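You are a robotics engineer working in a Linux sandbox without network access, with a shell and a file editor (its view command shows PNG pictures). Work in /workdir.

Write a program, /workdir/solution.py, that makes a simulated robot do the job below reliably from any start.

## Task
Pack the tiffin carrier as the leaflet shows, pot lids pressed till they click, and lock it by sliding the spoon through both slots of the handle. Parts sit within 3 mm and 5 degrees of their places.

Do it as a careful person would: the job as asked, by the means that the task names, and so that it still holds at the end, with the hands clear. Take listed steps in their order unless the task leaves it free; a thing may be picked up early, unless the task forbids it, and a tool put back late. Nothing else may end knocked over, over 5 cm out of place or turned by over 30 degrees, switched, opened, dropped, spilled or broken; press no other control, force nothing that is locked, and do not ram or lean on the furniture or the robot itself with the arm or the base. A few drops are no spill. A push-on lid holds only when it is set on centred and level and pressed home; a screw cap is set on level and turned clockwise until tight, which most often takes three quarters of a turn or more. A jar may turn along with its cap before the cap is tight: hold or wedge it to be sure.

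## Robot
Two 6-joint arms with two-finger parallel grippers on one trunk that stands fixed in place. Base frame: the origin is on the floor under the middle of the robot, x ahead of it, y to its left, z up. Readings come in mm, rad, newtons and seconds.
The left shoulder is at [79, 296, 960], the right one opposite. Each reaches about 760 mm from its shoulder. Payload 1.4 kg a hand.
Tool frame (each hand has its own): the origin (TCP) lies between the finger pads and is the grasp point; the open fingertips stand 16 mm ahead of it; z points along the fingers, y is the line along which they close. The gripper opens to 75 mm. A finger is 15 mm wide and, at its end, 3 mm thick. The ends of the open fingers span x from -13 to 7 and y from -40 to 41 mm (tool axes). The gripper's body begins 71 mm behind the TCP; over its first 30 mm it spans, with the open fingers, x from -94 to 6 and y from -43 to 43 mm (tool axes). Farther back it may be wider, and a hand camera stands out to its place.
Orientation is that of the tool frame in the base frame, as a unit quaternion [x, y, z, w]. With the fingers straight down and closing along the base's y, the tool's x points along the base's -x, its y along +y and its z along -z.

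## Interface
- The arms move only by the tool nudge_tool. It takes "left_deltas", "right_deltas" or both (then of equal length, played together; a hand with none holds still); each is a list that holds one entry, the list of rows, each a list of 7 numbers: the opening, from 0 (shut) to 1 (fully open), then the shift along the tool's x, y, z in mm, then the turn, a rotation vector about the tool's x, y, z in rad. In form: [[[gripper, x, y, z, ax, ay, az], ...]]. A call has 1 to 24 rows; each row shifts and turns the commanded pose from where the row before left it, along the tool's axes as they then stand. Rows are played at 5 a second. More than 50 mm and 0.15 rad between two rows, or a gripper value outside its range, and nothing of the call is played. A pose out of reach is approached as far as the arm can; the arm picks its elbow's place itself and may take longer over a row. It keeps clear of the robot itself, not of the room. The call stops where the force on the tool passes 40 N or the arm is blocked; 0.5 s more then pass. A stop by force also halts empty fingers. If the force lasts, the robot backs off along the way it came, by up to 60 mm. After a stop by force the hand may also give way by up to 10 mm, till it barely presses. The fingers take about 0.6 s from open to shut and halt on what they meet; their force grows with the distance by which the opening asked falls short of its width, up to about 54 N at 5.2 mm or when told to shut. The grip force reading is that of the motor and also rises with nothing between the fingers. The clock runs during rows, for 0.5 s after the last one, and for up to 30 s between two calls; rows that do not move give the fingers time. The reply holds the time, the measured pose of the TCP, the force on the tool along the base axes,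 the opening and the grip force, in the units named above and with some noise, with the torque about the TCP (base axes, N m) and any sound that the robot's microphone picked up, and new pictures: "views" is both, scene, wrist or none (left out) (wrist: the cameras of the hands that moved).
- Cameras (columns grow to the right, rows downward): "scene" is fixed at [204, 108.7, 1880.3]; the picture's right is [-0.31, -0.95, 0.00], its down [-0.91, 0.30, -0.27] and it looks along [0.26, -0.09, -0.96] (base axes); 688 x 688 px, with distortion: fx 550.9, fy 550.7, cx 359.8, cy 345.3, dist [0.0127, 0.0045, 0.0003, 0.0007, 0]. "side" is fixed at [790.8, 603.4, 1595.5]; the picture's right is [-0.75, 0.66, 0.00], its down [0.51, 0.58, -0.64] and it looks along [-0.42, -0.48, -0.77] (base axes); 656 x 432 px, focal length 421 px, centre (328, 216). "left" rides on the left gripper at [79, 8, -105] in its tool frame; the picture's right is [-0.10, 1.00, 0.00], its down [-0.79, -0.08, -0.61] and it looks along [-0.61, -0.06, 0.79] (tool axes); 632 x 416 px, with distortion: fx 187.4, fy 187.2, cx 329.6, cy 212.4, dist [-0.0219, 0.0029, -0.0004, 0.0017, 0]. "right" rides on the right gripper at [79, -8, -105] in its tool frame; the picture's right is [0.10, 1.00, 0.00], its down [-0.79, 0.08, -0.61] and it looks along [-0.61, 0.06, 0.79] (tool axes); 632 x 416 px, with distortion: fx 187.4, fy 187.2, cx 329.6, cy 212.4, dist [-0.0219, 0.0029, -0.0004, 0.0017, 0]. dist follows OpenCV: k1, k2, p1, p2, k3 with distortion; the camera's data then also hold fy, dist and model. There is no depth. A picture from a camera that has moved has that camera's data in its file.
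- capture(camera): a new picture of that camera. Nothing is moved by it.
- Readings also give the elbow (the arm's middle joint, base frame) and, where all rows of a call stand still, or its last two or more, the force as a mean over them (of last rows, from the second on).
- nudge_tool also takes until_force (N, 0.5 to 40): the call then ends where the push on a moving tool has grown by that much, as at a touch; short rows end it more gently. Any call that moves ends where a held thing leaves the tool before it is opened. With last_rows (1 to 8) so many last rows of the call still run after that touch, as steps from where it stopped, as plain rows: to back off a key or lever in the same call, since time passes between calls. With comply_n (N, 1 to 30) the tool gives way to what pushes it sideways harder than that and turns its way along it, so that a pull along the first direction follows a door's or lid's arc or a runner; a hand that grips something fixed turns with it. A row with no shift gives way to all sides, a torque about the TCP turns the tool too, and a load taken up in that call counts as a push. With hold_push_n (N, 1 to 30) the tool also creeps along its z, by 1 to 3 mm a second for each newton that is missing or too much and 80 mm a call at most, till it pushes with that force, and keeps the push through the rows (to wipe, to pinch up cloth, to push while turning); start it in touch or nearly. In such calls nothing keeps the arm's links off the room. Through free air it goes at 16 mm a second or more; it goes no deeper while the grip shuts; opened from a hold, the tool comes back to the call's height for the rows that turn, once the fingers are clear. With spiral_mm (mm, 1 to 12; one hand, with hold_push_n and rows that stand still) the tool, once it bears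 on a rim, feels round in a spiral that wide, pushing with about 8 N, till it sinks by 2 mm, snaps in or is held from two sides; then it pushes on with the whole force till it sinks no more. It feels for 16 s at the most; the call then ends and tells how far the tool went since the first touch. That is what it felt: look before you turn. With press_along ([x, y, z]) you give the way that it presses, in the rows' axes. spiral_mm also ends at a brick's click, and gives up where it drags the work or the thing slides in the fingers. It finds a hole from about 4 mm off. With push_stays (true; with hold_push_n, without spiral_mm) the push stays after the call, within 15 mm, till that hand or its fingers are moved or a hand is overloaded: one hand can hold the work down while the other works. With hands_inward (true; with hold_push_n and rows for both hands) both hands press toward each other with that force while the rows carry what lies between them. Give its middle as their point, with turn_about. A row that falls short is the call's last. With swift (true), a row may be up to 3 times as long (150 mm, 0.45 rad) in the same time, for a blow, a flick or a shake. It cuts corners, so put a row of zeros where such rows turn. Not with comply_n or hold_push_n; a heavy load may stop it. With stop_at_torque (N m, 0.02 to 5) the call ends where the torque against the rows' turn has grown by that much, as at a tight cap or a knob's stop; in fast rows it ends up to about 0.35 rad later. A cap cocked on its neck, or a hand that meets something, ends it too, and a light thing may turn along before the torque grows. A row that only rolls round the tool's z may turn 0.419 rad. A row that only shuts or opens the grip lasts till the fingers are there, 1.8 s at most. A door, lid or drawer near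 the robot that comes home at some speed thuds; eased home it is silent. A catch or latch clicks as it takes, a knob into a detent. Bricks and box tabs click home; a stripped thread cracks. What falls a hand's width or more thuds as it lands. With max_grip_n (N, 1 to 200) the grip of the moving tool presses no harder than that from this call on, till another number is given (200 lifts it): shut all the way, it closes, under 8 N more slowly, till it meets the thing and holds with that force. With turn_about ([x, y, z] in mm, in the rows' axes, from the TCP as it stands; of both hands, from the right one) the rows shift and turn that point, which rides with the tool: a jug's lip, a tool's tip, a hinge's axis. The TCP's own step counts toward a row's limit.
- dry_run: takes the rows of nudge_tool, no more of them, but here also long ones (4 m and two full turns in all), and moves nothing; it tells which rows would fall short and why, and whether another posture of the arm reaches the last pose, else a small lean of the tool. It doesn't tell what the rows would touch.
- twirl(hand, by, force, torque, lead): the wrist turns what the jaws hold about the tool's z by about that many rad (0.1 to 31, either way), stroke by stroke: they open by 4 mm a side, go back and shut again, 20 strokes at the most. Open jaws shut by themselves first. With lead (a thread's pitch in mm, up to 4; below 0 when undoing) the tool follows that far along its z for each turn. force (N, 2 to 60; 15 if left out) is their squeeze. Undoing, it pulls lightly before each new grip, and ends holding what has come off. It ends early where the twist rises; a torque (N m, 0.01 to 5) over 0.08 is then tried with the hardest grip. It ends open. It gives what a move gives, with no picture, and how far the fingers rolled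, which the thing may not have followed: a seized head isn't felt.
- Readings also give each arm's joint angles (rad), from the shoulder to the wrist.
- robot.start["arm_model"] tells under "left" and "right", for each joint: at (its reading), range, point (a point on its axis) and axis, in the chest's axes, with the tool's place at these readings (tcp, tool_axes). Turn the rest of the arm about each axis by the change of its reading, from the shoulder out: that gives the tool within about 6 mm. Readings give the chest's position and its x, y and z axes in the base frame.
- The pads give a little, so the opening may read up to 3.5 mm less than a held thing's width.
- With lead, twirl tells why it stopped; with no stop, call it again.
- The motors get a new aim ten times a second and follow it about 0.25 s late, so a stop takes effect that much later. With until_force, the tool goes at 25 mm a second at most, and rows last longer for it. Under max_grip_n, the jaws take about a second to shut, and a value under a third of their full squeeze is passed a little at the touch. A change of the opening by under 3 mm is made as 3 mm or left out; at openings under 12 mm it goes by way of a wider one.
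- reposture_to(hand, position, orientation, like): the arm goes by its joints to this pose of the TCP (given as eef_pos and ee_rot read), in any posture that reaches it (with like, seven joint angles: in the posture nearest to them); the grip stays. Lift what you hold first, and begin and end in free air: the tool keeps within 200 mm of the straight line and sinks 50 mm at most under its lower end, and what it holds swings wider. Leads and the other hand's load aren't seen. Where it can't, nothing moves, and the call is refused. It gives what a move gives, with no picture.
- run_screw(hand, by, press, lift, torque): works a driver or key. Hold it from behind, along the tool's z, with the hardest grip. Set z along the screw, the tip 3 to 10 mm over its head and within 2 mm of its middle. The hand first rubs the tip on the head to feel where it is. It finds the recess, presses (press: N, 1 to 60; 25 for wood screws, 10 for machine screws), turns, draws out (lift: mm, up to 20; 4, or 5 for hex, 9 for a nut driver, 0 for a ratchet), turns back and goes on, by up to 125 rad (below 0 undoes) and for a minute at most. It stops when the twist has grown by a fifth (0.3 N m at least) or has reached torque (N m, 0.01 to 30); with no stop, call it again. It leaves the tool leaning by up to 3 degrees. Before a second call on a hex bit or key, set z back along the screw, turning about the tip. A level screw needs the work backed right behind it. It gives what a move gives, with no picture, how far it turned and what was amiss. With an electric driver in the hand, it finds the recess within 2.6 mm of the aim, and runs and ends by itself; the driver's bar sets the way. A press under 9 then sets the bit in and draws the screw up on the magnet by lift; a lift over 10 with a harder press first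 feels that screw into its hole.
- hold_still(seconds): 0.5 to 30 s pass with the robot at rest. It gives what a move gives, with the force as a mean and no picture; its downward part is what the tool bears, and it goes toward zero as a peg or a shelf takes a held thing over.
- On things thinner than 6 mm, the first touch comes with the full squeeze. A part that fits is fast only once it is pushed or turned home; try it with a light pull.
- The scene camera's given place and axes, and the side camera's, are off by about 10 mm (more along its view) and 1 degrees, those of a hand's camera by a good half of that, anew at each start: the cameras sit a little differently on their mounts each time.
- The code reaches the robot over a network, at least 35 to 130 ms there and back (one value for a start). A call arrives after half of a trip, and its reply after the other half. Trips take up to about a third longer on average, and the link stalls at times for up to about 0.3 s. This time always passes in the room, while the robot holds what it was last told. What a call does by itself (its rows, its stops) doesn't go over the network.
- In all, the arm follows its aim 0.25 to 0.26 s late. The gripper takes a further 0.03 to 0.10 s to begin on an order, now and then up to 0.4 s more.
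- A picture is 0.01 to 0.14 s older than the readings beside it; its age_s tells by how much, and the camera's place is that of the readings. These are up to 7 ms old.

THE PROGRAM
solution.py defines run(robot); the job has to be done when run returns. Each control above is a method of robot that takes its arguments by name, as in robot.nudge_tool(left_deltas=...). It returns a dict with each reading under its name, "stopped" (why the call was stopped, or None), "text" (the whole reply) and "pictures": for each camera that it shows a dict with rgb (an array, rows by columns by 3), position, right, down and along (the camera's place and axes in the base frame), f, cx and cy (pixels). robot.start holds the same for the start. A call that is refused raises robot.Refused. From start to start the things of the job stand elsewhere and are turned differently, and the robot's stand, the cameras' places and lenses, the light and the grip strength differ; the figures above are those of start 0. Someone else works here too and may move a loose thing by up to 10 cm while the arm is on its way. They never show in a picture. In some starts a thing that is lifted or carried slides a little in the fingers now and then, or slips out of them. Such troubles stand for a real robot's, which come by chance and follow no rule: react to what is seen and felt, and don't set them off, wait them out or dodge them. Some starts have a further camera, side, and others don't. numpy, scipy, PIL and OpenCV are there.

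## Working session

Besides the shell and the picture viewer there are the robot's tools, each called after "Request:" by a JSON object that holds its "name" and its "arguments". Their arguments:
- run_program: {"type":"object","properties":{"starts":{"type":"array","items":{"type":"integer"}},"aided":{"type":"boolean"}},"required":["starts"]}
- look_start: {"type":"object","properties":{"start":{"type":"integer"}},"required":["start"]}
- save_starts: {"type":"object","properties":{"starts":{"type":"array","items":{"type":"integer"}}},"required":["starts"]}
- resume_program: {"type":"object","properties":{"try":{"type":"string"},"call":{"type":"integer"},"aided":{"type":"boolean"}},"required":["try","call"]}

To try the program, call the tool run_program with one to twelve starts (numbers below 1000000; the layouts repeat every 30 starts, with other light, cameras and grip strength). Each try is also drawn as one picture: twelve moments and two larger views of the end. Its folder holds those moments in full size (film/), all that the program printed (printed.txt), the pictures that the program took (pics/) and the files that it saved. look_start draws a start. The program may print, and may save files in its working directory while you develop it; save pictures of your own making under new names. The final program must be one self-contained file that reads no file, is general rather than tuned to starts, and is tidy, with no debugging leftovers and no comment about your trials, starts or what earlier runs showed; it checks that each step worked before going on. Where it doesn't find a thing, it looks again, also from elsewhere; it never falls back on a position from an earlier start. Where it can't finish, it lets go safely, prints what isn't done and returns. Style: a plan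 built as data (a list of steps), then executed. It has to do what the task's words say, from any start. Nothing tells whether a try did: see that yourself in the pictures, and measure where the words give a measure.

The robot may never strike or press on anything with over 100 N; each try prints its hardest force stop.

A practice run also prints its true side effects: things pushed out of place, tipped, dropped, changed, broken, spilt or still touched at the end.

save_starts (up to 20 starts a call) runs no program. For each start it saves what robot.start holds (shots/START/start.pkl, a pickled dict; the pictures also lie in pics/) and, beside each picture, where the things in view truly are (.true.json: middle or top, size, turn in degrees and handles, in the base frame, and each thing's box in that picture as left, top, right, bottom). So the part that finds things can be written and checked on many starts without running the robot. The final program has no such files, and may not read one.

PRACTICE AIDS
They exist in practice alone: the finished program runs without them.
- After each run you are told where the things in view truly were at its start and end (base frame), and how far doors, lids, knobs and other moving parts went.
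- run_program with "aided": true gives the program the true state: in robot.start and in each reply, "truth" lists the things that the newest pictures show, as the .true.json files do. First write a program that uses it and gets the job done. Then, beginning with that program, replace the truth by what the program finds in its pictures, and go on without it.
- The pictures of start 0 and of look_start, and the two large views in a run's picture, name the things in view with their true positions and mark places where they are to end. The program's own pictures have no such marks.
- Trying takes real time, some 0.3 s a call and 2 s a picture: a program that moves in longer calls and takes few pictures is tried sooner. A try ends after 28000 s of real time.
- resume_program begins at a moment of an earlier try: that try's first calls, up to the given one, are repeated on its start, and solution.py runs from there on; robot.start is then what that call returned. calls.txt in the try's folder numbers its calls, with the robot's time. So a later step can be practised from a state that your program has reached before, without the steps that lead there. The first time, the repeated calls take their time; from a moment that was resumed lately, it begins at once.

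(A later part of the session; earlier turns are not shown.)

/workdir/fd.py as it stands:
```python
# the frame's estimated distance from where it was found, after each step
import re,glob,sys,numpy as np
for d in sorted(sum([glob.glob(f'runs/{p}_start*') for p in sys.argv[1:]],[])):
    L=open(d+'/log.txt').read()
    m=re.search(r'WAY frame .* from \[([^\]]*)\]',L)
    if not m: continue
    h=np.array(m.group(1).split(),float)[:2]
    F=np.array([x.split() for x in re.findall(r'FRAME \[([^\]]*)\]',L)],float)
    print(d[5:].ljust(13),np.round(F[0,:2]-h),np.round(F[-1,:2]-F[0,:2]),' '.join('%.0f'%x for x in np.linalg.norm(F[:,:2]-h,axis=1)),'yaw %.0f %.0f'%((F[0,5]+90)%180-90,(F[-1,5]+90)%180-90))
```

```bash
cd /workdir && python3 lg.py 042_start224 1 1 | cut -c1-220 | sed -n '1,75p'; cat src/s7_world.py
```

```text
STEP 1 red tin call 32
WAY red tin left cost 2.6 drop 0 from [446.  442.8 759. ] pick h51 p40 r-0 put h35 p40 r0 grip [-50.   40.   52.8]
c33 l5 [519.4 194.7 985.8] lag [-0.3 0.1 -0.1] 0.2 F [3 -1 1] g19.8
c34 l5 [485.8 248.7 971.7] lag [-1.3 0 0] 0.3 F [0 -0 1] g19.8
c35 l7 [393.7 482.4 866.9] lag [0.7 -0.5 -0.1] 0.3 F [0 1 0] g19.8
c36 l1 [393.6 482.5 866.8] lag [0.8 -0.6 0] 0.3 F [-0 0 0] g22.8
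LOOK 11 c37 l h[-0.8 -3.1 0.2] fg0.42  | red tin 1631 s0.46 d[0.3 0.5 0.1 0.1 0 -0.2]
c38 l3 [395.3 481.9 841.2] lag [0.7 -0.4 -1.7] 0.1 F [-0 1 1] g22.8
c39 l3 [395.0 482.4 811.6] lag [1.3 -0.2 -0.9] 0.4 F [-2 -1 1] g22.8
c40 l2 [394.3 482.6 811.4] lag [2.0 -0.3 -0.7] 0.6 F [-2 -1 -1] g3.2
c41 l4 [390.8 482.2 862.1] lag [4.5 0.1 3.4] 1.0 F [0 -0 -3] g3.2 T[416 445 838 y-89 t1]
LOOK 12 c42 l h[1.0 -0.3 -0.5] fg0.46  | red tin 1094 s0.54 d[1.2 0.1 2.2 -1.1 -1.0 0.8]
c43 l9 [398.5 371.3 904.1] lag [4.8 0.2 1.5] 1.1 F [2 -1 -1] g3.0 T[419 330 880 y-94 t1]
c44 l9 [410 262.8 944.1] lag [3.5 -1.8 2.7] 1.2 F [-1 0 -2] g3.0 T[424 218 920 y-99 t1]
c45 l9 [418.6 150.6 988.1] lag [3.8 -1.0 1.1] 1.1 F [-2 2 -2] g3.0 T[427 102 964 y-104 t2]
LOOK 13 c46 l h[0.1 0.9 -0.4] fg0.47  | red tin 1106 s0.54 d[1.2 1.4 -0.5 1.3 -1.0 0.9]
c47 l3 [458.6 140.8 988.2] lag [2.2 -1.7 1.0] 0.7 F [-1 2 -3] g3.0 T[467 90 964 y-104 t2]
c48 l3 [496.3 129.6 986.2] lag [2.3 -1.6 2.1] 0.7 F [-3 2 -3] g3.0 T[504 78 962 y-105 t1]
c49 l1 [496.0 129.6 987.0] lag [2.2 -1.8 2.1] 1.2 F [-2 2 -2] g3.0 T[503 78 962 y-105 t1]
LOOK 14 c50 l h[0.7 -0.3 -0.7] fg0.50  | red tin 1106 s0.52 d[0.1 0 0 0 -0.1 0.4]
c51 l2 [496.2 130.7 964.5] lag [2.5 -1.8 2.6] 1.3 F [3 -2 0] g3.0 T[504 80 939 y-105 t1]
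LOOK 15 c52 l h[0.5 0 0.1] fg0.51  | red tin 1089 s0.52 d[0 -0.1 0 0 0 0.1]
c53 l4 [495.6 131.1 919.4] lag [2.7 -2.2 1.4] 1.0 F [0 -1 -1] g3.0 T[504 79 895 y-106 t0]
c54 l4 [495.5 131.4 873.9] lag [2.9 -2.8 0.6] 0.9 F [-0 -0 0] g3.0 T[504 80 849 y-106 t0]
c55 l4 [495.6 131.3 826.9] lag [2.8 -3.3 1.2] 0.8 F [-1 -1 -0] g3.0 T[504 80 802 y-106 t0]
LOOK 16 c56 l h[-0.8 -1.3 1.1] fg0.51  | red tin 863 s0.48 d[0.1 0 0.1 0 -0.1 0] | frame 845 s0.34 d[-3.5 -2.0 0 0 0 0]
c57 l1 [493.4 127.7 815.8] lag [0.9 -1.1 0.3] 0.5 F [-0 -0 -0] g3.0 T[502 79 791 y-106 t0]
c58 l1 [493.6 128.5 815.6] lag [-0.5 -0.5 -0.1] 0.4 F [2 -2 2] g3.0 T[502 79 792 y-106 t1]
c59 l1 [493.9 129.8 815.7] lag [-2.3 -0.9 -0.6] 0.6 F [2 -1 -0] g3.0 T[502 79 791 y-106 t0]
c60 l1 [493.6 129.4 815.7] lag [-3.5 -0.6 -1.1] 1.1 F [-0 1 0] g3.0 T[501 79 791 y-106 t0]
c61 l1 [495.3 127.0 816.2] lag [1.0 -0.6 0.6] 0.5 F [-1 2 0] g3.0 T[504 78 792 y-105 t1]
c62 l1 [496.0 127.4 816.4] lag [0.3 -1.0 0.4] 0.3 F [0 -1 -1] g16.0
c63 l3 [499.3 125.1 846.6] lag [-0.3 -1.3 0.8] 0.3 F [-0 0 -2] g16.0
LOOK 17 c64 l h[-0.3 0.5 0.8] fg0.57  | red tin 1166 s0.38 d[-0.9 0.4 -0.6 -0.1 0.2 1.4] | frame 986 s0.35 d[1.3 1.1 0 0 0 -3.7]
MISFIT red tin [4.5 0.6 1.7] [4.4 -0.7 1.1 0.1 -0.6 1.7]
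!! red tin: the red tin seems 4.5 mm and 1.7 degrees off its place
WAY red tin left cost 3.5 drop 0 from [533.6  76.1 763.6] pick h32 p40 r-0 put h30 p40 r0 grip [-50.   40.   52.8]
c65 l2 [500.2 128.9 871.8] lag [-1.7 -1.0 0.2] 0.5 F [1 -2 -0] g16.0
c66 l1 [499.8 129.1 872.3] lag [-1.3 -1.2 -0.2] 0.5 F [2 -1 -0] g23.0
LOOK 18 c67 l h[1.1 -1.0 -1.0] fg0.57  | red tin 1370 s0.37 d[-0.1 0.1 -0.1 0.1 0 3.1]
c68 l2 [496.7 127.9 845.0] lag [-0.4 -1.3 -0.4] 0.1 F [-2 3 -0] g23.0
c69 l3 [494.2 127.6 816.1] lag [0.7 -0.9 -0.2] 0.1 F [-1 0 2] g23.0
c70 l1 [495.3 127.3 816.2] lag [0.6 -0.6 -0.5] 0.3 F [-2 1 1] g23.0
c71 l2 [495.5 128.0 816.3] lag [0.4 -1.3 -0.6] 0.4 F [2 -1 2] g2.8
c72 l1 [494.4 129.2 826.2] lag [1.6 -1.9 1.8] 0.4 F [-1 2 -1] g2.8 T[505 81 800 y-102 t0]
c73 l4 [494.9 129.7 872.4] lag [1.5 -2.3 1.7] 0.7 F [0 0 -2] g2.8 T[505 81 846 y-103 t0]
c74 l4 [495.4 129.1 918.8] lag [1.9 -2.6 2.4] 1.5 F [0 0 -3] g2.8 T[505 81 893 y-102 t1]
c75 l4 [496.3 127.9 964.6] lag [1.9 -2.1 3.7] 1.3 F [0 -0 -2] g2.8 T[507 80 939 y-102 t1]
c76 l2 [496.5 128.4 988.6] lag [2.0 -2.3 2.9] 1.2 F [-1 1 -3] g2.8 T[507 80 965 y-102 t1]
c77 l3 [458.4 141.9 988.7] lag [2.5 -2.2 3.0] 1.4 F [2 -3 -1] g2.8 T[469 94 964 y-102 t0]
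c78 l3 [422.0 154.1 990.1] lag [1.8 -0.6 1.6] 1.2 F [2 -1 -1] g2.8 T[432 106 966 y-102 t1]
LOOK 19 c79 l h[-0.3 0.5 0.4] fg0.50  | red tin 1103 s0.51 d[1.3 1.2 0.5 -0.6 -0.3 1.0]
c80 l2 [421.3 160.4 988.6] lag [2.5 -1.8 1.6] 1.2 F [2 -3 -1] g2.8 T[425 107 964 y-108 t0]
LOOK 20 c81 l h[0.4 -0.5 -0.4] fg0.51  | red tin 1104 s0.53 d[0.2 0.1 0 0 -0.1 1.1] | frame 774 s0.30 d[0.5 1.2 0 0 0 0]
LOOK 21 c81 l h[0.4 -0.4 -0.4] fg0.51  | red tin 1104 s0.52 d[0.2 0.1 0 0 -0.1 1.1] | frame 736 s0.30 d[2.5 1.4 0 0 0.1 1.5]
c82 l1 [423.2 162.3 988.0] lag [2.7 -2.3 1.9] 1.0 F [0 -1 -1] g2.8 T[427 109 963 y-109 t0]
c83 l3 [461.2 148.7 987.2] lag [2.4 -2.4 2.6] 0.9 F [-2 2 -3] g2.8 T[465 95 963 y-109 t0]
c84 l3 [500.3 133.4 987.9] lag [1.0 -1.5 2.3] 0.9 F [-3 2 -3] g2.8 T[503 79 963 y-109 t0]
LOOK 22 c85 l h[-0.1 0.1 -0.4] fg0.54  | red tin 1101 s0.54 d[0 0 0 0 0 0.3] | frame 1116 s0.29 d[-0.2 0.9 0 0 -0.1 1.1]
LOOK 23 c85 l h[-0.1 0.1 -0.4] fg0.54  | red tin 1101 s0.54 d[0 0 0 0 0 0.3] | frame 1130 s0.33 d[2.5 0.7 0.1 0 -0.1 4.8]
c86 l2 [498.1 131.0 967.0] lag [0.1 -1.2 0.8] 0.5 F [2 0 0] g2.8 T[507 81 943 y-105 t1]
c87 l1 [497.5 131.0 965.7] lag [-0.2 -0.9 1.4] 0.6 F [-0 1 -2] g2.8 T[506 81 941 y-104 t1]
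LOOK 24 c88 l h[-0.8 0.5 0.4] fg0.54  | red tin 1077 s0.52 d[0.4 -0.1 0.5 -0.3 -0.3 0.2] | frame 1226 s0.34 d[0.5 -0.4 -0.1 0.1 0.2 1.1]
c89 l4 [496.8 131.9 920.7] lag [0.3 -2.0 0.5] 0.5 F [0 0 0] g2.8 T[505 82 895 y-104 t0]
c90 l4 [495.6 129.4 873.9] lag [1.3 -0.7 0.6] 0.4 F [1 -1 -0] g2.8 T[505 80 848 y-104 t0]
c91 l4 [495.0 129.9 827.2] lag [2.0 -1.2 1.3] 0.4 F [0 0 -0] g2.8 T[504 81 801 y-104 t0]
c92 l1 [495.7 130.8 826.9] lag [2.0 -2.2 2.2] 0.9 F [-1 1 -1] g2.8 T[504 81 800 y-104 t1]
c93 l1 [495.6 130.4 826.5] lag [2.3 -2.6 3.2] 0.9 F [0 0 -2] g2.8 T[504 81 799 y-104 t1]
c94 l1 [495.3 129.2 827.2] lag [2.9 -1.9 3.4] 1.0 F [0 0 -2] g2.8 T[504 80 800 y-104 t1]
LOOK 25 c95 l h[0 0.5 1.4] fg0.52  | red tin 882 s0.45 d[-0.2 0 -0.3 0.1 0.2 0] | frame 802 s0.37 d[-3.7 -1.9 -0.1 0 -0.1 -0.1]
c96 l1 [494.2 128.5 819.1] lag [0.5 -1.7 -0.2] 0.3 F [1 -2 -1] g2.8 T[503 78 794 y-104 t0]
c97 l1 [493.5 128.9 816.5] lag [-0.4 -1.8 0.1] 0.3 F [0 -0 1] g2.8 T[503 79 792 y-104 t0]
c98 l1 [493.4 129.2 816.0] lag [-1.3 -2.1 0.1] 0.6 F [-1 1 -1] g2.8 T[502 79 791 y-104 t0]
c99 l1 [492.8 128.7 816.3] lag [-1.7 -1.8 -0.4] 0.8 F [0 2 -1] g2.8 T[502 79 791 y-104 t0]
c100 l1 [493.4 128.7 816.7] lag [2.1 -2.0 2.8] 0.9 F [0 -0 -1] g2.8 T[502 79 791 y-104 t0]
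# ---------------------------------------------------------------- the arms

class Setback(Exception):
    """A step did not go as planned. `lost` are the things that are not where they were taken to be."""

    def __init__(self, reason, lost=()):
        super().__init__(reason)
        self.lost = list(lost)


class Arm:
    """Moves one hand to true poses, making up for the arm's known errors and for its friction."""

    WIDEST, NEAR = 75.0, 3.5
    PLAY = doubt(0.6, 0.6, 0.15, 0.15)
    MOUNT = np.r_[3.3, 3.3, 8, np.radians([0.37] * 3)]

    def __init__(self, robot, belief, side):
        start = robot.start
        self.robot, self.belief, self.side, self.sign = robot, belief, side, 1 if side == "left" else -1
        self.linkage = Linkage(start["arm_model"][side], np.array(start["chest position"]))
        self.command, self.bias = self.reading_in(start), np.zeros(6)
        self.flange = Flange(belief, self.linkage, self.command)
        self.hand = Node(belief, self.flange, np.eye(4), self.PLAY)
        mount = inverse(self.command) @ Picture(start["pictures"][side]).pose
        self.camera = Node(belief, self.hand, mount, self.MOUNT)
        self.fingers = Body(belief, "fingers", Shape(), self.hand)
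        self.gap, self.opening = start[side + "_finger_gap"], self.WIDEST
        self.force, self.squeeze, self.load, self.sounds, self.passed = np.zeros(3), 0.0, None, [], []

    @property
    def pose(self):
        return self.hand.pose

    def reading_in(self, reply):
        return pose(reply[self.side + "_eef_pos"], Rotation.from_quat(reply[self.side + "_ee_rot"]).as_matrix())

    def read(self, reply):
        reading = self.reading_in(reply)
        distance, angle = apart(self.flange.reading, reading)
        keep = np.exp(-distance / 150 - angle / 30)
        self.hand.local = from_vector(keep * to_vector(self.hand.local))
        self.belief.loosen(self.hand, np.diag(self.PLAY) * np.sqrt(1 - keep ** 2), keep)
        self.flange.read(reading)
        self.gap, self.squeeze = reply[self.side + "_finger_gap"], reply[self.side + "_finger_force"]
        self.force = np.array(reply[self.side + "_wrist_force"], float)
        if reply.get("heard"):
            self.sounds.append(str(reply["heard"]))

    def room(self, targets):
        """How many degrees true poses of the tool leave to the arm's limits."""
        return self.linkage.room(targets @ inverse(self.flange.offset(self.linkage.error_modes(targets))))

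    def aim(self, target):
        """The command that brings the tool to a true pose."""
        reading = self.flange.reading_for(target @ inverse(self.hand.local))
        return moved(reading, self.bias[:3]) @ from_vector(np.r_[0, 0, 0, self.bias[3:]])

    def miss(self, target):
        """What the tool lacks to a true pose: a shift in the world's axes and a turn in its own."""
        return np.r_[target[:3, 3] - self.pose[:3, 3], to_vector(inverse(self.pose) @ target)[3:]]

    def play(self, commands, **options):
        """Runs through commanded poses. A stop by the robot is a setback."""
        for first in range(0, len(commands), 24):
            poses = [self.command, *commands[first:first + 24]]
            rows = [[self.opening / self.WIDEST, *to_vector(inverse(a) @ b).tolist()] for a, b in zip(poses, poses[1:])]
            reply = self.robot.nudge_tool(**{self.side + "_deltas": [rows]}, **options)
            self.command = poses[-1]
            self.read(reply)
            short = [key for key in reply if "out of reach" in key]
            if reply["stopped"] or short:
                self.command = self.flange.reading
                raise Setback(f"the {self.side} arm was stopped: {reply['stopped'] or short[0]}")

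    def slide(self, command):
        self.play(between(self.command, command, 14, 4))

    def go(self, corners):
        """Moves through free air along straight lines, with a rest at each corner."""
        commands, start, step = [], self.pose, 32 if self.load else 45
        for corner in corners:
            for target in between(start, corner, step, step / 5.6):
                previous = commands[-1] if commands else self.command
                commands += list(between(previous, self.aim(target), 49, 8.4))
            commands, start = commands + commands[-1:], corner
        self.passed += corners
        self.play(commands[:-1])
        self.bias += 0.5 * self.miss(corners[-1])

    def error(self, target, way=0 * Z):
        """How far the fingers and their load are from a pose; a miss along the way counts half."""
        points = np.r_[ring(25, 0), carry(self.load.local, self.load.shape.points[::8])] if self.load else ring(25, 0)
        misses = carry(target, points) - carry(self.pose, points)
        return np.sqrt(np.mean(dot(misses, misses) - 0.75 * (misses @ way) ** 2))

    def is_blocked(self, way):
        return (self.command - self.flange.reading)[:3, 3] @ way > 4 and -self.force @ way > 7

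    def ease_off(self, bias):
        """Stays where it is, without the push that has built up since the hand was last free and had that bias."""
        self.bias = bias
        self.slide(self.aim(self.pose))

    def creep(self, target, tolerance, leg=50, give=np.inf):
        """Moves straight to a pose and corrects what friction leaves. Tells whether it got there.

        It eases off where the force rises, or where something holds the hand back by more than `give`.
        """
        way = unit(self.miss(target)[:3]) * (np.linalg.norm(self.miss(target)[:3]) > 3)
        points, bias = list(between(self.pose, target, leg, 20)), self.bias.copy()
        self.passed.append(target)
        for k, point in enumerate(points + [target] * 3):
            self.slide(self.aim(point))
            if self.is_blocked(way) or np.linalg.norm((self.bias - bias + self.miss(point))[:3]) > give:
                error = self.error(target)
                self.ease_off(bias)
                return error < self.NEAR
            self.bias += 0.7 * self.miss(point)
            if k >= len(points) - 1 and self.error(target, way) < tolerance:
                return True
        return self.error(target) < self.NEAR

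    def press_down(self):
        """Presses straight down, harder each time till something clicks, and eases off. Tells whether it clicked."""
        def clicked():
            return any(word in sound for sound in self.sounds for word in ("snap", "click"))

        start = self.command
        for force in range(0, 36, 5):
            if clicked() or self.force[2] > 28:
                break
            self.slide(self.linkage.exerting(moved(start, -5 * Z), -force * Z))
        self.slide(start)
        return clicked()

    def open_to(self, gap):
        self.opening = float(min(gap, self.WIDEST))
        self.play([self.command], max_grip_n=200)

    def grip(self, openings, force):
        """Shuts the fingers through some openings, to the last as far as a force lets them. Tells whether that ran through."""
        for opening in openings[:-1]:
            self.open_to(opening)
        self.opening = openings[-1]
        try:
            self.play([self.command] * 2, max_grip_n=force)
        except Setback:
            return False
        return True

    def holds(self, width):
        return self.squeeze > 0.7 and self.gap > 0.5 and abs(self.gap - width + 1) < 4

    def hulls(self):
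        """The convex pieces of the gripper that its camera sees."""
        pieces = [cuts[k:k + 2].reshape(-1, 3) for cuts in finger_cuts(self.gap) for k in range(len(cuts) - 1)]
        return [carry(self.pose, corners) for corners in pieces + [PALM, MOTOR]]

    def viewpoint(self, place, farthest):
        """A pose above all things from which the camera sees a place on the table."""
        way = (place - self.linkage.base)[:2]
        distance = np.clip(np.linalg.norm(way) - 80, 220, farthest)
        heading = np.degrees(np.arctan2(way[1], way[0]))
        return pose((*(self.linkage.base[:2] + distance * unit(way)), TABLE_HEIGHT + 250)) @ pointing(heading, distance / 10 - 20)

    def parking(self):
        return self.viewpoint(self.linkage.base + [80, 200 * self.sign, 0], 220)


# ---------------------------------------------------------------- the table and what stands on it

TABLE_HEIGHT = 759.0
WITHIN_REACH = (200, -660), (780, 660)

SPOON_ON_STAND, SPOON_ON_TABLE = spoon_shape(shift(z=15.7)), spoon_shape(shift(z=2) @ turn(X, -1.2))

# The things, in the order in which they are sought, and how many there are of each.
THINGS = [("leaflet", leaflet_shape(), 1), ("pot lid", pot_lid_shape(), 3), ("spoon", SPOON_ON_STAND, 1),
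          ("carrier lid", lid_shape(), 1), ("red tin", tin_shape("red"), 1), ("green tin", tin_shape("green"), 1),
          ("yellow tin", tin_shape("yellow"), 1), ("frame", frame_shape(), 1),
          ("pot", pot_shape(), 3), ("white laddoo", laddoo_shape("white"), 2), ("roll", roll_shape(), 3),
          ("orange laddoo", laddoo_shape("orange"), 2), ("handle", handle_shape(), 1), ("divider", divider_shape(), 1)]


class World:
    """All that the program knows of the things, the hands and the cameras."""

    def __init__(self, robot):
        self.robot, self.belief = robot, Belief()
        self.arms = [Arm(robot, self.belief, side) for side in ("left", "right")]
        self.bodies = [Body(self.belief, name, shape) for name, shape, count in THINGS for _ in range(count)]
        self.scene = Node(self.belief, None, Picture(robot.start["pictures"]["scene"]).pose,
                          np.r_[10, 10, 20, np.radians([1, 1, 1])])

    def __getitem__(self, name):
        return next(body for body in self.bodies if body.name == name)

    def solids(self, without=None):
        return [solid for body in self.bodies if not body.rides_on(without) for solid in body.solids()]

    def fit(self, body):
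        """How well the last picture showed a body, with what rides on it, where it is taken to be."""
        riders = [other for other in self.bodies if other.rides_on(body)]
        return sum(other.seen * other.support for other in riders) / max(sum(other.seen for other in riders), 40)

    def take_picture(self, arm=None):
        name = arm.side if arm else "scene"
        picture = Picture(self.robot.capture(camera=name)["pictures"][name])
        picture.pose = (arm.camera if arm else self.scene).pose
        picture.block_out(arm.hulls() if arm else [])
        return picture

    def sight(self, picture, arm=None):
        """Corrects all estimates by a picture of an arm's camera, or of the scene camera."""
        if arm is None:
            return Sighting(self.belief, picture, self.scene, self.bodies).run([self.bodies])
        arm.fingers.own_shape = gripper_shape(arm.gap, arm.sign)
        standing = [body for body in self.bodies if body is not arm.load]
        return Sighting(self.belief, picture, arm.camera, self.bodies, arm.fingers).run([[arm.fingers], standing])

    def look(self, arm):
        picture = self.take_picture(arm)
        self.sight(picture, arm)
        return picture

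    def locate(self, sought, pictures):
        """Puts things where the pictures show them best on the table, clear of all the others."""
        search = Search(pictures, *WITHIN_REACH, TABLE_HEIGHT)
        known = [body for body in self.bodies if body not in sought and body.parent is None]

        def is_free(places):
            solids = [solid for other in self.bodies if any(map(other.rides_on, known)) for solid in other.solids()]
            raised = places + 10 * Z
            free = np.any([p.shows(raised) & ~hidden_by(solids, p.pose[:3, 3], raised) for p in pictures], axis=0)
            for other in known:
                local = carry(inverse(other.pose), places)
                free &= np.hypot(local[:, 0], local[:, 1]) > other.shape.radius + body.shape.radius
                free &= (local[:, 0] < 100) | (other.name != "leaflet")
            return free

        for body in sorted(sought, key=self.bodies.index):
            frame = search.best(body.shape, is_free)
            if frame is None:
                raise Setback(f"the {body.name} is nowhere to be seen", sought)
            body.settle(None, frame, doubt(4, 0.3, 0.3, 4) if tilt_of(frame) < 3 else doubt(4, 4, 6, 0))
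            known.append(body)

    def tell_tins_apart(self, tins, pictures):
        """The tins differ in the colour of their bands."""
        solids = self.solids()

        def votes(colour, tin):
            spots = carry(tin.pose, TIN_BAND)
            return sum(picture.likeness(colour, picture.project(spots))
                       @ (picture.shows(spots) & ~hidden_by(solids, picture.pose[:3, 3], spots)) for picture in pictures)

        order = max(permutations(tins), key=lambda order: sum(votes(a.name.split()[0], b) for a, b in zip(tins, order)))
        for tin, frame in zip(tins, [tin.pose for tin in order]):
            tin.local = frame

    def find_heading(self, body, pictures, margin):
        """Turns a nearly round body to where its lugs, rings or straps show better by a margin. Tells whether it did."""
        def fit(frame, picture):
            eye = carry(inverse(frame), picture.pose[:3, 3])
            points, spans = body.shape.points[body.shape.plain:], body.shape.spans[body.shape.plain:]
            shown = picture.shows(carry(frame, points)) & ~hidden_by(body.shape.solids, eye, points)
            pixels, ahead = (picture.project(carry(frame, p[shown])) for p in (points, points + spans))
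            tangents = ahead - pixels
            return picture.edge_score(pixels, tangents[:, ::-1] * [1, -1], 1) @ np.minimum(np.linalg.norm(tangents, axis=1), 4)

        turns = headings(1.5, 42 if body.in_hand else 360 / len(body.shape.turns))
        fits = np.array([sum(fit(body.pose @ way, picture) for picture in pictures) for way in turns])
        turned, askew = turns[:, 0, 0] < 0.998, np.abs(turns[:, 0, 1]) > 0.06
        best = np.argmax(fits - 0.15 * askew * np.abs(fits) - margin * turned)
        if turned[best]:
            body.settle(body.parent, body.pose @ turns[best], doubt(2, 0.3, 0.3, 2))
        return turned[best]

    def glance(self, arm, place, farthest):
        """A parked hand goes out to look at a place, and comes back."""
        arm.go([arm.viewpoint(place, farthest)])
        picture = self.look(arm)
        arm.go([arm.parking()])
        return picture

    def survey(self, sought):
        """With the arms parked, finds things in the scene's picture and has the hands' cameras bear that out."""
        pictures, doubtful = [self.take_picture()], sought
        laden = {body.parent for body in self.bodies}
        for farthest in (300, 470, 400, 470, 350) if sought else ():
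            for body in laden.intersection(doubtful):
                body.loosen(doubt(15 if farthest == 300 else 45, 0.3, 0.3, 10))
            self.locate([body for body in doubtful if body not in laden], pictures)
            self.sight(pictures[0])
            for arm in self.arms:
                own = [body.pose[:3, 3] for body in doubtful if arm.sign * body.pose[1, 3] >= 0]
                if own:
                    pictures.append(self.glance(arm, np.mean(own, 0) if farthest == 300 else own[0], farthest))
                    doubtful = [body for body in doubtful if not body.shows_well()]
            if not doubtful:
                break
        for body in laden.intersection(doubtful):
            if self.fit(body) < 0.22:
                raise Setback(f"the {body.name} is nowhere to be seen", sought)
        self.tell_tins_apart([body for body in sought if body.name.endswith("tin")], pictures)
        for body in sought:
            if body.name.endswith(("tin", "frame")) and body not in laden:
                self.find_heading(body, pictures, margin=15)
```

```bash
cd /workdir && cat src/s5_belief.py src/s6_search.py; head -30 runs/042_start213/log.txt | cut -c1-250; ls runs/042_start213 | head -20
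```

```text
# ---------------------------------------------------------------- where things truly are

def doubt(across, up, tilt, yaw):
    """Standard deviations of a pose, from mm and degrees."""
    return np.r_[across, across, up, np.radians([tilt, tilt, yaw])]


class Belief:
    """The joint uncertainty of all estimated poses (a Kalman filter's covariance)."""

    def __init__(self):
        self.covariance = np.zeros((0, 0))
        self.nodes = []

    def enter(self, node, sizes):
        start = len(self.covariance)
        self.covariance = np.pad(self.covariance, (0, len(sizes)))
        self.nodes.append(node)
        node.slot = slice(start, start + len(sizes))
        self.loosen(node, np.diag(sizes))

    def loosen(self, node, motions, keep=1.0):
        """Keeps that share of a node's error and adds a fresh one, made of the motions in a matrix's columns."""
        self.covariance[node.slot] *= keep
        self.covariance[:, node.slot] *= keep
        self.covariance[node.slot, node.slot] += motions @ motions.T

    def correct(self, change):
        for node in self.nodes:
            node.correct(change[node.slot])

    def snapshot(self):
        return self.covariance.copy(), [dict(vars(node)) for node in self.nodes]

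    def restore(self, snapshot):
        self.covariance = snapshot[0].copy()
        for node, fields in zip(self.nodes, snapshot[1]):
            vars(node).update(fields)

    def jacobian(self, node):
        """How a node twists in the world with each of the estimated numbers."""
        result = np.zeros((6, len(self.covariance)))
        while node is not None:
            result[:, node.slot] = node.twists()
            node = node.parent
        return result


class Node:
    """A frame whose pose in its parent is estimated."""

    def __init__(self, belief, parent, local, sizes):
        self.parent, self.local = parent, local
        belief.enter(self, sizes)

    @property
    def pose(self):
        return self.local if self.parent is None else self.parent.pose @ self.local

    def twists(self):
        return adjoint(self.pose)

    def correct(self, change):
        self.local = self.local @ from_vector(change)

    def rides_on(self, other):
        return self is other or (self.parent is not None and self.parent.rides_on(other))


class Flange(Node):
    """Where an arm's tool stands, going by its reading and by the errors learned of that arm."""

    def __init__(self, belief, linkage, reading):
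        self.linkage, self.errors = linkage, np.zeros(len(linkage.ERROR_SIZES))
        super().__init__(belief, None, reading, linkage.ERROR_SIZES)
        self.read(reading)

    def read(self, reading):
        self.reading, self.modes = reading, self.linkage.error_modes(reading)
        self.correct(0)

    def offset(self, modes):
        centre = pose(self.linkage.wrist)
        return centre @ from_vector(modes @ self.errors) @ inverse(centre)

    def correct(self, change):
        self.errors = self.errors + change
        self.local = self.reading @ self.offset(self.modes)

    def twists(self):
        return adjoint(self.reading @ pose(self.linkage.wrist)) @ self.modes

    def reading_for(self, target):
        """The reading at which the tool truly stands at the target."""
        reading = target @ inverse(self.offset(self.modes))
        for _ in range(2):
            reading = target @ inverse(self.offset(self.linkage.error_modes(reading)))
        return reading


class Body(Node):
    """A node with a shape. After a look, `seen` is the length of its edges in view, `support` how well they fit."""

    def __init__(self, belief, name, shape, parent=None):
        super().__init__(belief, parent, np.eye(4), np.zeros(6))
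        self.belief, self.name, self.own_shape = belief, name, shape
        self.seen, self.support, self.colour = 0.0, 0.0, None

    @property
    def in_hand(self):
        return self.parent is not None and not isinstance(self.parent, Body)

    @property
    def shape(self):
        return self.own_shape.gripped if self.in_hand else self.own_shape

    def loosen(self, sizes, keep=1.0):
        self.belief.loosen(self, np.diag(sizes * self.shape.shown), keep)

    def may_have_moved(self, factor):
        """Allows for what can happen to the body between two looks, times a factor."""
        if self.parent is None:
            self.loosen(min(factor, max(3, self.shape.radius / 5)) * doubt(1.5, 0.1, 0.1, 0.8))
        elif not self.in_hand:
            self.loosen(factor * doubt(0.3, 0.1, 0.1, 0.2))
        elif self.shape.globes:
            self.belief.loosen(self, factor * self.shape.slack * adjoint(inverse(self.local))[:, :3] * [0.7, 0.2, 0.7])
        else:
            in_the_jaws = adjoint(inverse(self.local)) * np.r_[1, 0.4, 1, np.radians([1, 2, 1])]
            self.belief.loosen(self, factor * self.shape.slack * self.shape.shown[:, None] * in_the_jaws)

    def settle(self, parent, frame, sizes):
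        """Takes the body to be at that pose in the world, and to ride on the parent from now on."""
        self.parent, self.local = parent, frame if parent is None else inverse(parent.pose) @ frame
        self.loosen(sizes, keep=0)

    def shows_well(self):
        return self.seen > 40 and self.support > 0.28 and (self.colour is None or self.colour > 0.35)

    def is_missing(self):
        """Whether the last picture had a good view of a loose body's place and showed nothing of it there."""
        in_view = self.parent is None and self.shape.radius > 0 and self.seen > max(110, 4 * self.shape.radius)
        return in_view and self.support < 0.15 and (self.colour is None or self.colour < 0.3)

    def solids(self):
        frame = self.pose
        return [solid.placed(frame) for solid in self.shape.solids]


class Sighting:
    """Brings the belief into line with the edges in one picture."""

    EDGE_WEIGHT = 0.35
    LEAST_SUPPORT = 0.22

    def __init__(self, belief, picture, camera, bodies, fingers=None):
        self.belief, self.picture, self.camera = belief, picture, camera
        self.bodies, self.fingers = bodies + [fingers] * (fingers is not None), fingers
        self.change = np.zeros(len(belief.covariance))
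        self.random = np.random.default_rng(0)
        self.edges = {}

    def apply(self, change):
        self.belief.correct(change)
        self.change += change
        self.picture.pose = self.camera.pose

    def pick_edges(self):
        """Keeps, of each body, the edge points that the camera can see."""
        self.picture.pose = self.camera.pose
        eye = self.picture.pose[:3, 3]
        solids = [solid for body in self.bodies for solid in body.solids()]
        outlines = [body.shape.outline(carry(inverse(body.pose), eye)) for body in self.bodies]
        owner = np.concatenate([np.full(len(points), k) for k, (points, _) in enumerate(outlines)])
        points = np.concatenate([carry(body.pose, points) for body, (points, _) in zip(self.bodies, outlines)])
        shown = self.picture.shows(points) | np.array([body is self.fingers for body in self.bodies])[owner]
        shown[shown] = ~hidden_by(solids, eye, points[shown])
        self.edges = {body: (points[shown[owner == k]], spans[shown[owner == k]])
                      for k, (body, (points, spans)) in enumerate(zip(self.bodies, outlines))
                      if shown[owner == k].sum() >= 6}
        return solids

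    def linearise(self, body):
        """Pixels, normals and weights of a body's edge points, their flow, and the twist that drives it."""
        points, spans = self.edges[body]
        frame = body.pose
        points = carry(frame, points)
        flow = self.picture.flow(points)
        tangents = np.einsum("nij,nj->ni", flow[..., :3], spans @ frame[:3, :3].T)
        weights = np.minimum(np.linalg.norm(tangents, axis=1) / 3, 1)
        twist = self.belief.jacobian(body) - self.belief.jacobian(self.camera)
        return self.picture.project(points), unit(tangents[:, ::-1] * [1, -1]), weights, flow, twist

    def search(self, bodies, covariance):
        """Tries many poses of the bodies within their doubt and moves to the best. Returns the doubt left."""
        parts = [self.linearise(body) for body in bodies if body in self.edges]
        if not parts:
            return covariance
        pixels, normals, weights = (np.concatenate([part[k] for part in parts]) for k in range(3))
        slopes = np.concatenate([flow @ twist for *_, flow, twist in parts])
        chosen = evenly(weights, 300)
        pixels, normals, slopes = pixels[chosen], normals[chosen], slopes[chosen]
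        flat = slopes.reshape(2 * len(chosen), -1)
        values, vectors = np.linalg.eigh(covariance)
        root = vectors * np.sqrt(np.maximum(values, 0))
        _, sizes, ways = np.linalg.svd(flat @ root, full_matrices=False)
        modes, sizes = root @ ways[:6].T, sizes[:6] / np.sqrt(len(chosen)) + 1e-6
        if sizes[0] < 0.7:
            return covariance
        moves, best, width = (flat @ modes).T, np.zeros((1, 6)), np.full(6, 1.4)
        for sigma in [s for s in (8, 4, 2) if s < sizes[0]] + [1, 1]:
            tries = best[self.random.integers(len(best), size=1500)] + self.random.normal(size=(1500, 6)) * width
            tries[:len(best)], tries[-1] = best, 0
            scores = self.picture.edge_score(pixels + (tries @ moves).reshape(len(tries), -1, 2), normals, sigma)
            merit = scores.mean(1) - dot(tries, tries) * 0.15 / (weights.sum() + 10)
            best, width = tries[np.argsort(-merit)[:20]], np.minimum(0.7, 0.5 * sigma / sizes)
        self.apply(modes @ best[0])
        return covariance - (modes * (sizes ** 2 / (sizes ** 2 + 0.1))) @ modes.T

    def refine(self, bodies, sigmas):
        """Draws the bodies' edges to the nearest ones in the picture. Returns the covariance after that."""
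        prior = posterior = self.belief.covariance
        bodies = [body for body in bodies if body in self.edges]
        for sigma in sigmas if bodies else ():
            information, pull = np.zeros_like(prior), np.zeros(len(prior))
            for body in bodies:
                pixels, normals, weights, flow, twist = self.linearise(body)
                offsets, clear = self.picture.edges_across(pixels, normals, int(2.5 * sigma + 1))
                near = clear * np.exp(-0.5 * (offsets / sigma) ** 2)
                total = near.sum(1)
                trust = weights * np.minimum(total, 1) * total / (total + 0.15)
                body.seen, body.support = 3 * weights.sum(), trust.sum() / weights.sum()
                slopes = np.einsum("ni,nij->nj", normals, flow)
                trusted = slopes.T * trust * self.EDGE_WEIGHT
                information += twist.T @ (trusted @ slopes) @ twist
                pull += twist.T @ (trusted @ (dot(near, offsets) / np.maximum(total, 1e-9)))
            posterior = np.linalg.solve(np.eye(len(prior)) + prior @ information, prior)
            self.apply(posterior @ (pull + information @ self.change) - self.change)
        return (posterior + posterior.T) / 2

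    def judge_colours(self, solids):
        for body in self.bodies:
            spots = carry(body.pose, body.shape.spots)
            spots = spots[self.picture.shows(spots) & ~hidden_by(solids, self.picture.pose[:3, 3], spots)]
            enough = len(spots) >= 3 and body.shape.colour != "steel"
            body.colour = self.picture.likeness(body.shape.colour, self.picture.project(spots)).mean() if enough else None

    def run(self, groups):
        """Each group of bodies is first searched for as one. Bodies that don't fit are left as they were."""
        for body in self.bodies:
            body.seen = body.support = 0.0
        left = self.belief.covariance
        self.pick_edges()
        for group in groups:
            left = self.search(group, left)
        self.pick_edges()
        for body in sorted(self.edges, key=lambda body: -len(self.edges[body][0])):
            left = self.search([body], left)
        self.refine(self.bodies, (1.3, 1.0))
        solids = self.pick_edges()
        self.refine(self.bodies, (0.9, 0.7, 0.7))
        self.judge_colours(solids)
        fitting = [body for body in self.edges if body.support > self.LEAST_SUPPORT]
        if fitting:
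            self.belief.covariance = self.refine(fitting, (0.7, 0.7, 0.7))
        else:
            self.apply(-self.change.copy())


# ---------------------------------------------------------------- finding things on the table

class Search:
    """Scores a shape at every place and heading on a patch of the table, in several pictures at once."""

    CELL, LEVEL, BORDER = 3.0, 4.0, 75
    TANGENTS = np.r_[[turn(Z, k * 180 / DIRECTIONS)[:3, 0] for k in range(DIRECTIONS)], [Z]]

    def __init__(self, pictures, low, high, height):
        margin = self.BORDER * self.CELL
        xs, ys = (np.arange(low[k] - margin, high[k] + margin, self.CELL) for k in (0, 1))
        self.cells = np.stack(np.meshgrid(xs, ys, [height], indexing="ij"), -1)[:, :, 0].astype(np.float32)
        self.places = self.window(self.cells, (0, 0))
        self.pictures, self.found = pictures, {}

    def window(self, image, offset):
        i, j = self.BORDER + np.clip(np.round(np.asarray(offset[:2]) / self.CELL).astype(int), -self.BORDER, self.BORDER)
        return image[i:i + image.shape[0] - 2 * self.BORDER, j:j + image.shape[1] - 2 * self.BORDER]

    def view(self, picture, level):
        """The cells' pixels at a height, their slopes along x, y and z, and how well the picture shows them."""
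        pixels, above = (picture.project(self.cells + np.float32((level * self.LEVEL + z) * Z)).astype(np.float32) for z in (0, 1))
        slopes = np.stack([*np.gradient(pixels, self.CELL, axis=(0, 1)), above - pixels], -1)
        area = np.abs(slopes[..., 0, 0] * slopes[..., 1, 1] - slopes[..., 0, 1] * slopes[..., 1, 0])
        return picture, pixels, slopes, picture.sample(picture.free, pixels) * np.minimum(4 * area, 1)

    def layer(self, views, sought):
        """How clearly a colour, or an edge along one of TANGENTS, shows over each cell in the views of one height."""
        total = count = 0
        for picture, pixels, slopes, shown in views:
            if sought in COLOURS:
                value = picture.likeness(sought, pixels)
            else:
                tangents = sum(slopes[..., k] * float(part) for k, part in enumerate(self.TANGENTS[sought]) if part)
                value = picture.edge_score(pixels, tangents[..., ::-1] * np.float32([1, -1]), 1.5)
            total, count = total + value * shown, count + shown
        return (total / (count + 1)).astype(np.float32)

    def marks(self, shape):
        """What is to show of a shape, by level and by colour or tangent: in which rest, where, and with what weight."""
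        eye, marks = np.array([1, 2, 3000.0]), defaultdict(lambda: defaultdict(list))
        points, spans = shape.outline(eye)
        shown = np.flatnonzero(~hidden_by(shape.solids, eye, points))
        shown = shown[evenly(np.where(shown < shape.plain, 0.3, 1), min(len(shown), 90))]
        for k, rest in enumerate(shape.rests):
            ways = np.abs(unit(spans[shown]) @ rest[:3, :3].T @ self.TANGENTS.T)
            own = [(point, way.argmax(), 1 / len(shown)) for point, way in zip(carry(rest, points[shown]), ways) if way.max() > 0.92]
            for spots, weight in (shape.spots, 0.5), (shape.around, -0.4):
                own += [(spot, shape.colour, weight / len(spots)) for spot in carry(rest, spots)]
            for point, sought, weight in own:
                marks[round(point[2] / self.LEVEL)][sought].append((k, point, np.float32(weight)))
        return marks

    def scores(self, shape):
        """For each place, the best score among the poses in which the shape may rest, and which pose has it."""
        scores = np.zeros((len(shape.rests),) + self.places.shape[:2], np.float32)
        for level, by_kind in self.marks(shape).items():
            views = [self.view(picture, level) for picture in self.pictures]
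            for sought, marks in by_kind.items():
                layer = self.layer(views, sought)
                for k, point, weight in marks:
                    scores[k] += weight * self.window(layer, point)
        return scores.max(0), scores.argmax(0)

    def best(self, shape, is_free):
        """The likeliest pose of a shape among the places that are free, or None."""
        if shape not in self.found:
            self.found[shape] = self.scores(shape)
        scores, which = self.found[shape]
        order = np.argsort(-scores, axis=None)[:5000]
        places = self.places.reshape(-1, 3)[order].astype(float)
        free = is_free(places)
        return moved(shape.rests[which.flat[order[free.argmax()]]], places[free.argmax()]) if free.any() else None


BEGIN 1798345557.9362905 -150.7 [0, 1, 2, 3, 4, 5, 6, 7, 8, 9, 10, 11, 12, 13, 14, 15, 16, 17, 18, 19, 20, 21, 22]
STEP 0 frame call 0 real 0 cpu 1 {}
   c1 l12 t3.1 r3.9 [142.2 504.2 1009.7] lag [-0.5 -0.0 -0.7] 0.2 F [0 -1 -2] g74.9/0    
   c2 r9 t5.5 r2.3 [141.1 -505.3 1009.7] lag [0.6 0.9 -0.7] 0.3 F [-0 1 -1] g74.9/0    
 locate all 1
!! frame: the spoon is nowhere to be seen
 locate all 1
!! frame: the spoon is nowhere to be seen
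 locate all 1
  LOOK 1 c5 scene 
   c6 l11 t19.4 r11.0 [347.1 218.3 1010.0] lag [1.6 0.9 -1.3] 0.1 F [-2 1 -1] g74.9/0    
  LOOK 2 c7 l hand[3.0 -17.3 -5.1 -0.6 -3.3 -0.5] fg0.56  | pot 116 s0.23 c0.6 d[0.1 -0.0 -0.0 -0.0 -0.0 -0.0]
   c8 l11 t23.2 r4.0 [141.3 504.0 1007.6] lag [1.0 0.7 0.4] 0.5 F [-1 -2 -1] g74.9/0    
   c9 r10 t25.8 r2.8 [357.9 -269.6 1007.7] lag [0.9 -0.4 0.9] 0.3 F [-3 -1 -2] g74.9/0    
  LOOK 3 c10 r hand[6.1 -13.2 -8.5 0.8 -0.7 1.4] fg0.52 
   c11 r10 t29.7 r4.3 [140.5 -505.2 1009.4] lag [1.8 0.9 -0.1] 0.2 F [-1 2 -0] g74.9/0    
 locate ['white laddoo', 'orange laddoo'] 3
  LOOK 4 c11 scene 
   c12 r10 t33.9 r5.0 [529.3 -342.0 1010.2] lag [0.0 -0.8 -1.1] 0.3 F [0 1 0] g74.9/0    
  LOOK 5 c13 r hand[0.4 3.8 2.2 -0.4 0.3 -0.1] fg0.44 
   c14 r10 t37.1 r4.6 [144.5 -503.9 1007.4] lag [-2.3 -0.7 1.1] 0.3 F [-1 -1 0] g74.9/0    
 REHEARSE [578.0 37.5 758.9 -0.0 0.3 0.4] 460.4 cpu 25
 REHEARSE [543.0 37.5 758.9 -0.0 0.3 -15.6] 95.8 cpu 32
 REHEARSE [543.0 24.5 758.9 -0.0 0.3 -15.6] 74.6 cpu 41
 REHEARSE [543.0 50.5 758.9 -0.0 0.3 -15.6] 90.7 cpu 49
 REHEARSE [546.8 15.7 758.9 -0.0 0.3 -15.6] 72.5 cpu 59
 REHEARSE [546.8 59.3 758.9 -0.0 0.3 -15.6] 114.1 cpu 65
 REHEARSE [554.6 7.5 758.9 -0.0 0.3 -15.6] 75.6 cpu 74
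 REHEARSE [565.0 1.8 758.9 -0.0 0.3 -15.6] 81.7 cpu 80
 REHEARSE [565.0 73.2 758.9 -0.0 0.3 -15.6] 99.3 cpu 84
L001.pkl
L002.pkl
L003.pkl
L004.pkl
L005.pkl
L006.pkl
L007.pkl
L008.pkl
L009.pkl
L010.pkl
L011.pkl
L012.pkl
L013.pkl
L014.pkl
L015.pkl
L016.pkl
L017.pkl
L018.pkl
L019.pkl
L020.pkl
```

```bash
cd /workdir && sed -n 1,140p src/s2_parts.py; cat ov2.py | head -40
```

```text
# ---------------------------------------------------------------- the parts
# Each part's origin is the middle of its underside; y runs from strap to strap.

HALF_TURNS, ANY_TURN = headings(180), headings(10)
ROUND = dict(turns=headings(5), shown=(1, 1, 1, 1, 1, 0))
ALONG_Y = turn(X, -90)
TIN_RADIUS, TIN_BORE, TIN_HEIGHT, TIN_FLOOR, TIN_PITCH = 66.0, 62.9, 56.0, 3.4, 50.0
FRAME_FLOOR, STRAP_INSIDE, STRAP_OUTSIDE, STRAP_TOP = 3.7, 67.8, 70.6, 210.7
TIN_BAND = ring(TIN_RADIUS, 23, 24)
SEATS = [turn(Z, angle) @ shift(34.0, 0, TIN_FLOOR) for angle in (0, 120, 240)]


def frame_shape():
    shape = Shape(60, headings(4, 180), HALF_TURNS)
    shape.circle(shift(z=6.5), 65.2)
    shape.circle(shift(z=6.5), 62.7)
    shape.tube(0, TIN_BORE, 0, FRAME_FLOOR)
    shape.tube(TIN_BORE, 65.2, 0, 6.5)
    for side in HALF_TURNS:
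        for y in STRAP_INSIDE, STRAP_OUTSIDE:
            half = np.array([[13, y, 10], [13, y, 199], [8, y, STRAP_TOP]])
            shape.path(carry(side, np.r_[half, half[::-1] * [-1, 1, 1]]))
            shape.rectangle(side @ shift(0, y, 183.1) @ ALONG_Y, 7, 3.3)
        shape.box((-13, STRAP_INSIDE, 0), (13, STRAP_OUTSIDE, 200), side)
        shape.box((-9, STRAP_INSIDE, 200), (9, STRAP_OUTSIDE, STRAP_TOP), side)
    shape.paint("steel", np.r_[ring(8, FRAME_FLOOR), ring(52, FRAME_FLOOR)], ring(76, 4))
    return shape


def tin_shape(colour):
    shape = Shape(60, headings(6, 180), STILL if colour == "red" else HALF_TURNS, slack=0.5)
    for radius, z in (TIN_RADIUS, TIN_HEIGHT), (TIN_BORE, TIN_HEIGHT), (TIN_RADIUS, 34.3), (TIN_RADIUS, 12.3):
        shape.circle(shift(z=z), radius)
    shape.plain = len(shape.points)
    shape.rod((0, 0, 12), (0, 0, 54), TIN_RADIUS)
    shape.tube(TIN_BORE, TIN_RADIUS, 6, TIN_HEIGHT)
    shape.tube(0, 61, 0, TIN_FLOOR)
    shape.tube(58, 62, TIN_FLOOR, 7)
    for side in HALF_TURNS:
        for x, y, z in (17.4, 75.8, 50), (15, 73.3, 50), (17.4, 75.8, 40.2):
            shape.path(carry(side, [(-x, 65, z), (-x, y, z), (x, y, z), (x, 65, z)]), spacing=1.8)
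        shape.box((-17.5, 73.2, 40), (17.5, 76, 50), side)
        shape.box((-17.5, 65, 40), (-15, 76, 50), side)
        shape.box((15, 65, 40), (17.5, 76, 50), side)
    if colour == "red":
        for seat in SEATS:
            shape.circle(seat @ shift(z=4.4), 22.2)
    if colour == "yellow":
        for x in -51, -17, 17, 51:
            shape.box((x - 1.2, -28, TIN_FLOOR), (x + 1.2, 28, 10))
    shape.paint("steel", ring(64.5, TIN_HEIGHT), ring(73, TIN_HEIGHT))
    return shape


def pot_shape():
    shape = Shape(18, slack=0.2, **ROUND)
    shape.circle(shift(z=35), 19.7)
    shape.circle(shift(z=35), 18)
    shape.rod((0, 0, 3), (0, 0, 34), 19.8)
    shape.tube(18.2, 20, 0, 35)
    shape.tube(0, 18.2, 0, 29.4)
    shape.paint("chutney", ring(9, 29.5), ring(27, 29.5))
    return shape


def pot_lid_shape():
    shape = Shape(20, slack=0.15, **ROUND)
    shape.circle(shift(z=11.5), 22.4)
    shape.circle(shift(z=0.1), 22.7)
    shape.tube(0, 22.7, 0, 11)
    shape.paint("blue", ring(15, 11), ring(30, 8))
    return shape


def divider_shape():
    shape = Shape(30, headings(5, 90), headings(90), slack=0.2)
    for angle in 45, -45:
        blade = turn(Z, angle)
        shape.rectangle(blade @ shift(z=36), 59.5, 1.2)
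        shape.box((-60, -1.3, 0), (60, 1.3, 36), blade)
        for x in -59.5, 59.5:
            shape.path(carry(blade, [(x, 0, 1), (x, 0, 35)]))
    return shape


def laddoo_shape(colour):
    shape = Shape(16, turns=ANY_TURN, shown=(1, 1, 1, 0, 0, 0), slack=0.3)
    shape.globes.append((17.1 * Z, 18.75))
    shape.tube(0, 0.3, 17.3, 17.3, padding=18.3)
    shape.paint(colour, ring(10, 32.5), ring(26, 17.1))
    return shape


def roll_shape(width=1.0):
    """A roll, squashed to a part of its width."""
    shape = Shape(9, headings(10, 180), HALF_TURNS, shown=(1, 1, 1, 1, 0, 1), slack=0.15)
    shape.rod((0, -32, 10.3), (0, 32, 10.3), 10.35)
    for side, (y, radius) in product((-1, 1), ((34.3, 10.25), (36.6, 5.45))):
        shape.circle(shift(0, side * y, 10.3) @ ALONG_Y, radius)
    shape.tube(0, 10.3 * width - 1, -32.8, 32.8, shift(z=10.3) @ ALONG_Y, padding=1)
    shape.paint("white", [(0, y, 20.8) for y in range(-28, 29, 7)], ring(1, 10.3) * [19, 50, 1])
    shape.scale[0], shape.gripped = width, roll_shape(0.92) if width == 1 else shape
    return shape


def lid_shape():
    shape = Shape(50, np.r_[STILL, headings(30) @ shift(z=21) @ turn(X, 21)], **ROUND)
    shape.circle(shift(z=8.3), TIN_RADIUS)
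    shape.plain = len(shape.points)
    shape.circle(shift(z=24), 14.2)
    shape.tube(0, TIN_RADIUS, 5.5, 8)
    shape.tube(0, 61, 0, 5.5)
    shape.tube(0, 30, 8, 12.5)
    shape.tube(0, 14.2, 8, 24)
    shape.paint("steel", ring(45, 8), ring(76, 8))
    return shape


def handle_shape():
    shape = Shape(15, headings(6, 180), HALF_TURNS)
    shape.rod((0, -37, 70.3), (0, 37, 70.3), 8.85)
    shape.tube(0, 8.5, -38, 38, shift(z=70.3) @ ALONG_Y)
    for side in HALF_TURNS:
        shape.circle(side @ shift(0, 38, 70.3) @ ALONG_Y, 8.85)
        shape.rectangle(side @ shift(0, 69.3, 42.8), 17.3, 5.6)
        shape.rectangle(side @ shift(0, 74.8, 13.7) @ ALONG_Y, 8.1, 4.2)
        for x, y in product((-17.3, 17.3), (63.7, 74.9)):
            shape.path(carry(side, [(x, y, 1), (x, y, 42)]))
        shape.box((-17.3, 63.7, 0), (17.3, 74.9, 42.8), side)
        shape.box((-2.5, 38, 68), (2.5, 66, 73), side)
        shape.box((-2.5, 64, 43), (2.5, 71, 70), side)
    shape.paint("black", [(0, y, 78.8) for y in range(-32, 33, 8)], ring(1, 70.3) * [19, 58, 1])
    return shape


def spoon_shape(rest):
    """Its origin lies under the middle of the shank, with the bowl toward -y."""
    shape = Shape(10, headings(3) @ rest)
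    half = np.array([[5, -61, 2.5], [5, 101.5, 2.5], [0.5, 113.5, 2.5]])
    shape.path(np.r_[half, half[::-1] * [-1, 1, 1]])
# ov2.py scale cols run:look[:body[:half]] ... crops around a body (default whole picture), with and without dots
from off import *
s=float(sys.argv[1]); ims=[]
for a in sys.argv[3:]:
    a=a.split(':'); w,arm,p,_=look(a[0],int(a[1])); box=None
    if len(a)>2:
        B=[b for b in w.bodies if b.name==a[2].replace('_',' ')]; b=min(B,key=lambda b:np.linalg.norm(b.pose[:3,3]-(arm.pose[:3,3] if arm else 0)))
        h=int(a[3]) if len(a)>3 else 60; c=p.project(carry(b.pose,b.shape.outline(np.array([0,0,900.]))[0])).mean(0); x=int(np.clip(c[0],h,p.width-h)); y=int(np.clip(c[1],h,p.height-h)); box=(x-h,y-h,x+h,y+h)
    for d in ([False,True] if os.environ.get('RAW') else [True]): ims.append(overlay(w,arm,p,s,box,d,':'.join(a[:2])))
save(grid(ims,int(sys.argv[2])))
```

```bash
cd /workdir && export OMP_NUM_THREADS=1 && python3 ov2.py 1 2 042_start213:21 042_start213:22 042_start213:23 042_start213:25 && cp v/m0.png v/a213.png; ls runs/042_start213/pics | head; python3 fd.py 042_start213 042_start224 | cut -c1-250 | head -30
```

```text
000_left.json
000_left.png
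000_right.json
000_right.png
000_scene.json
000_scene.png
000_side.json
000_side.png
004_scene.json
004_scene.png
```

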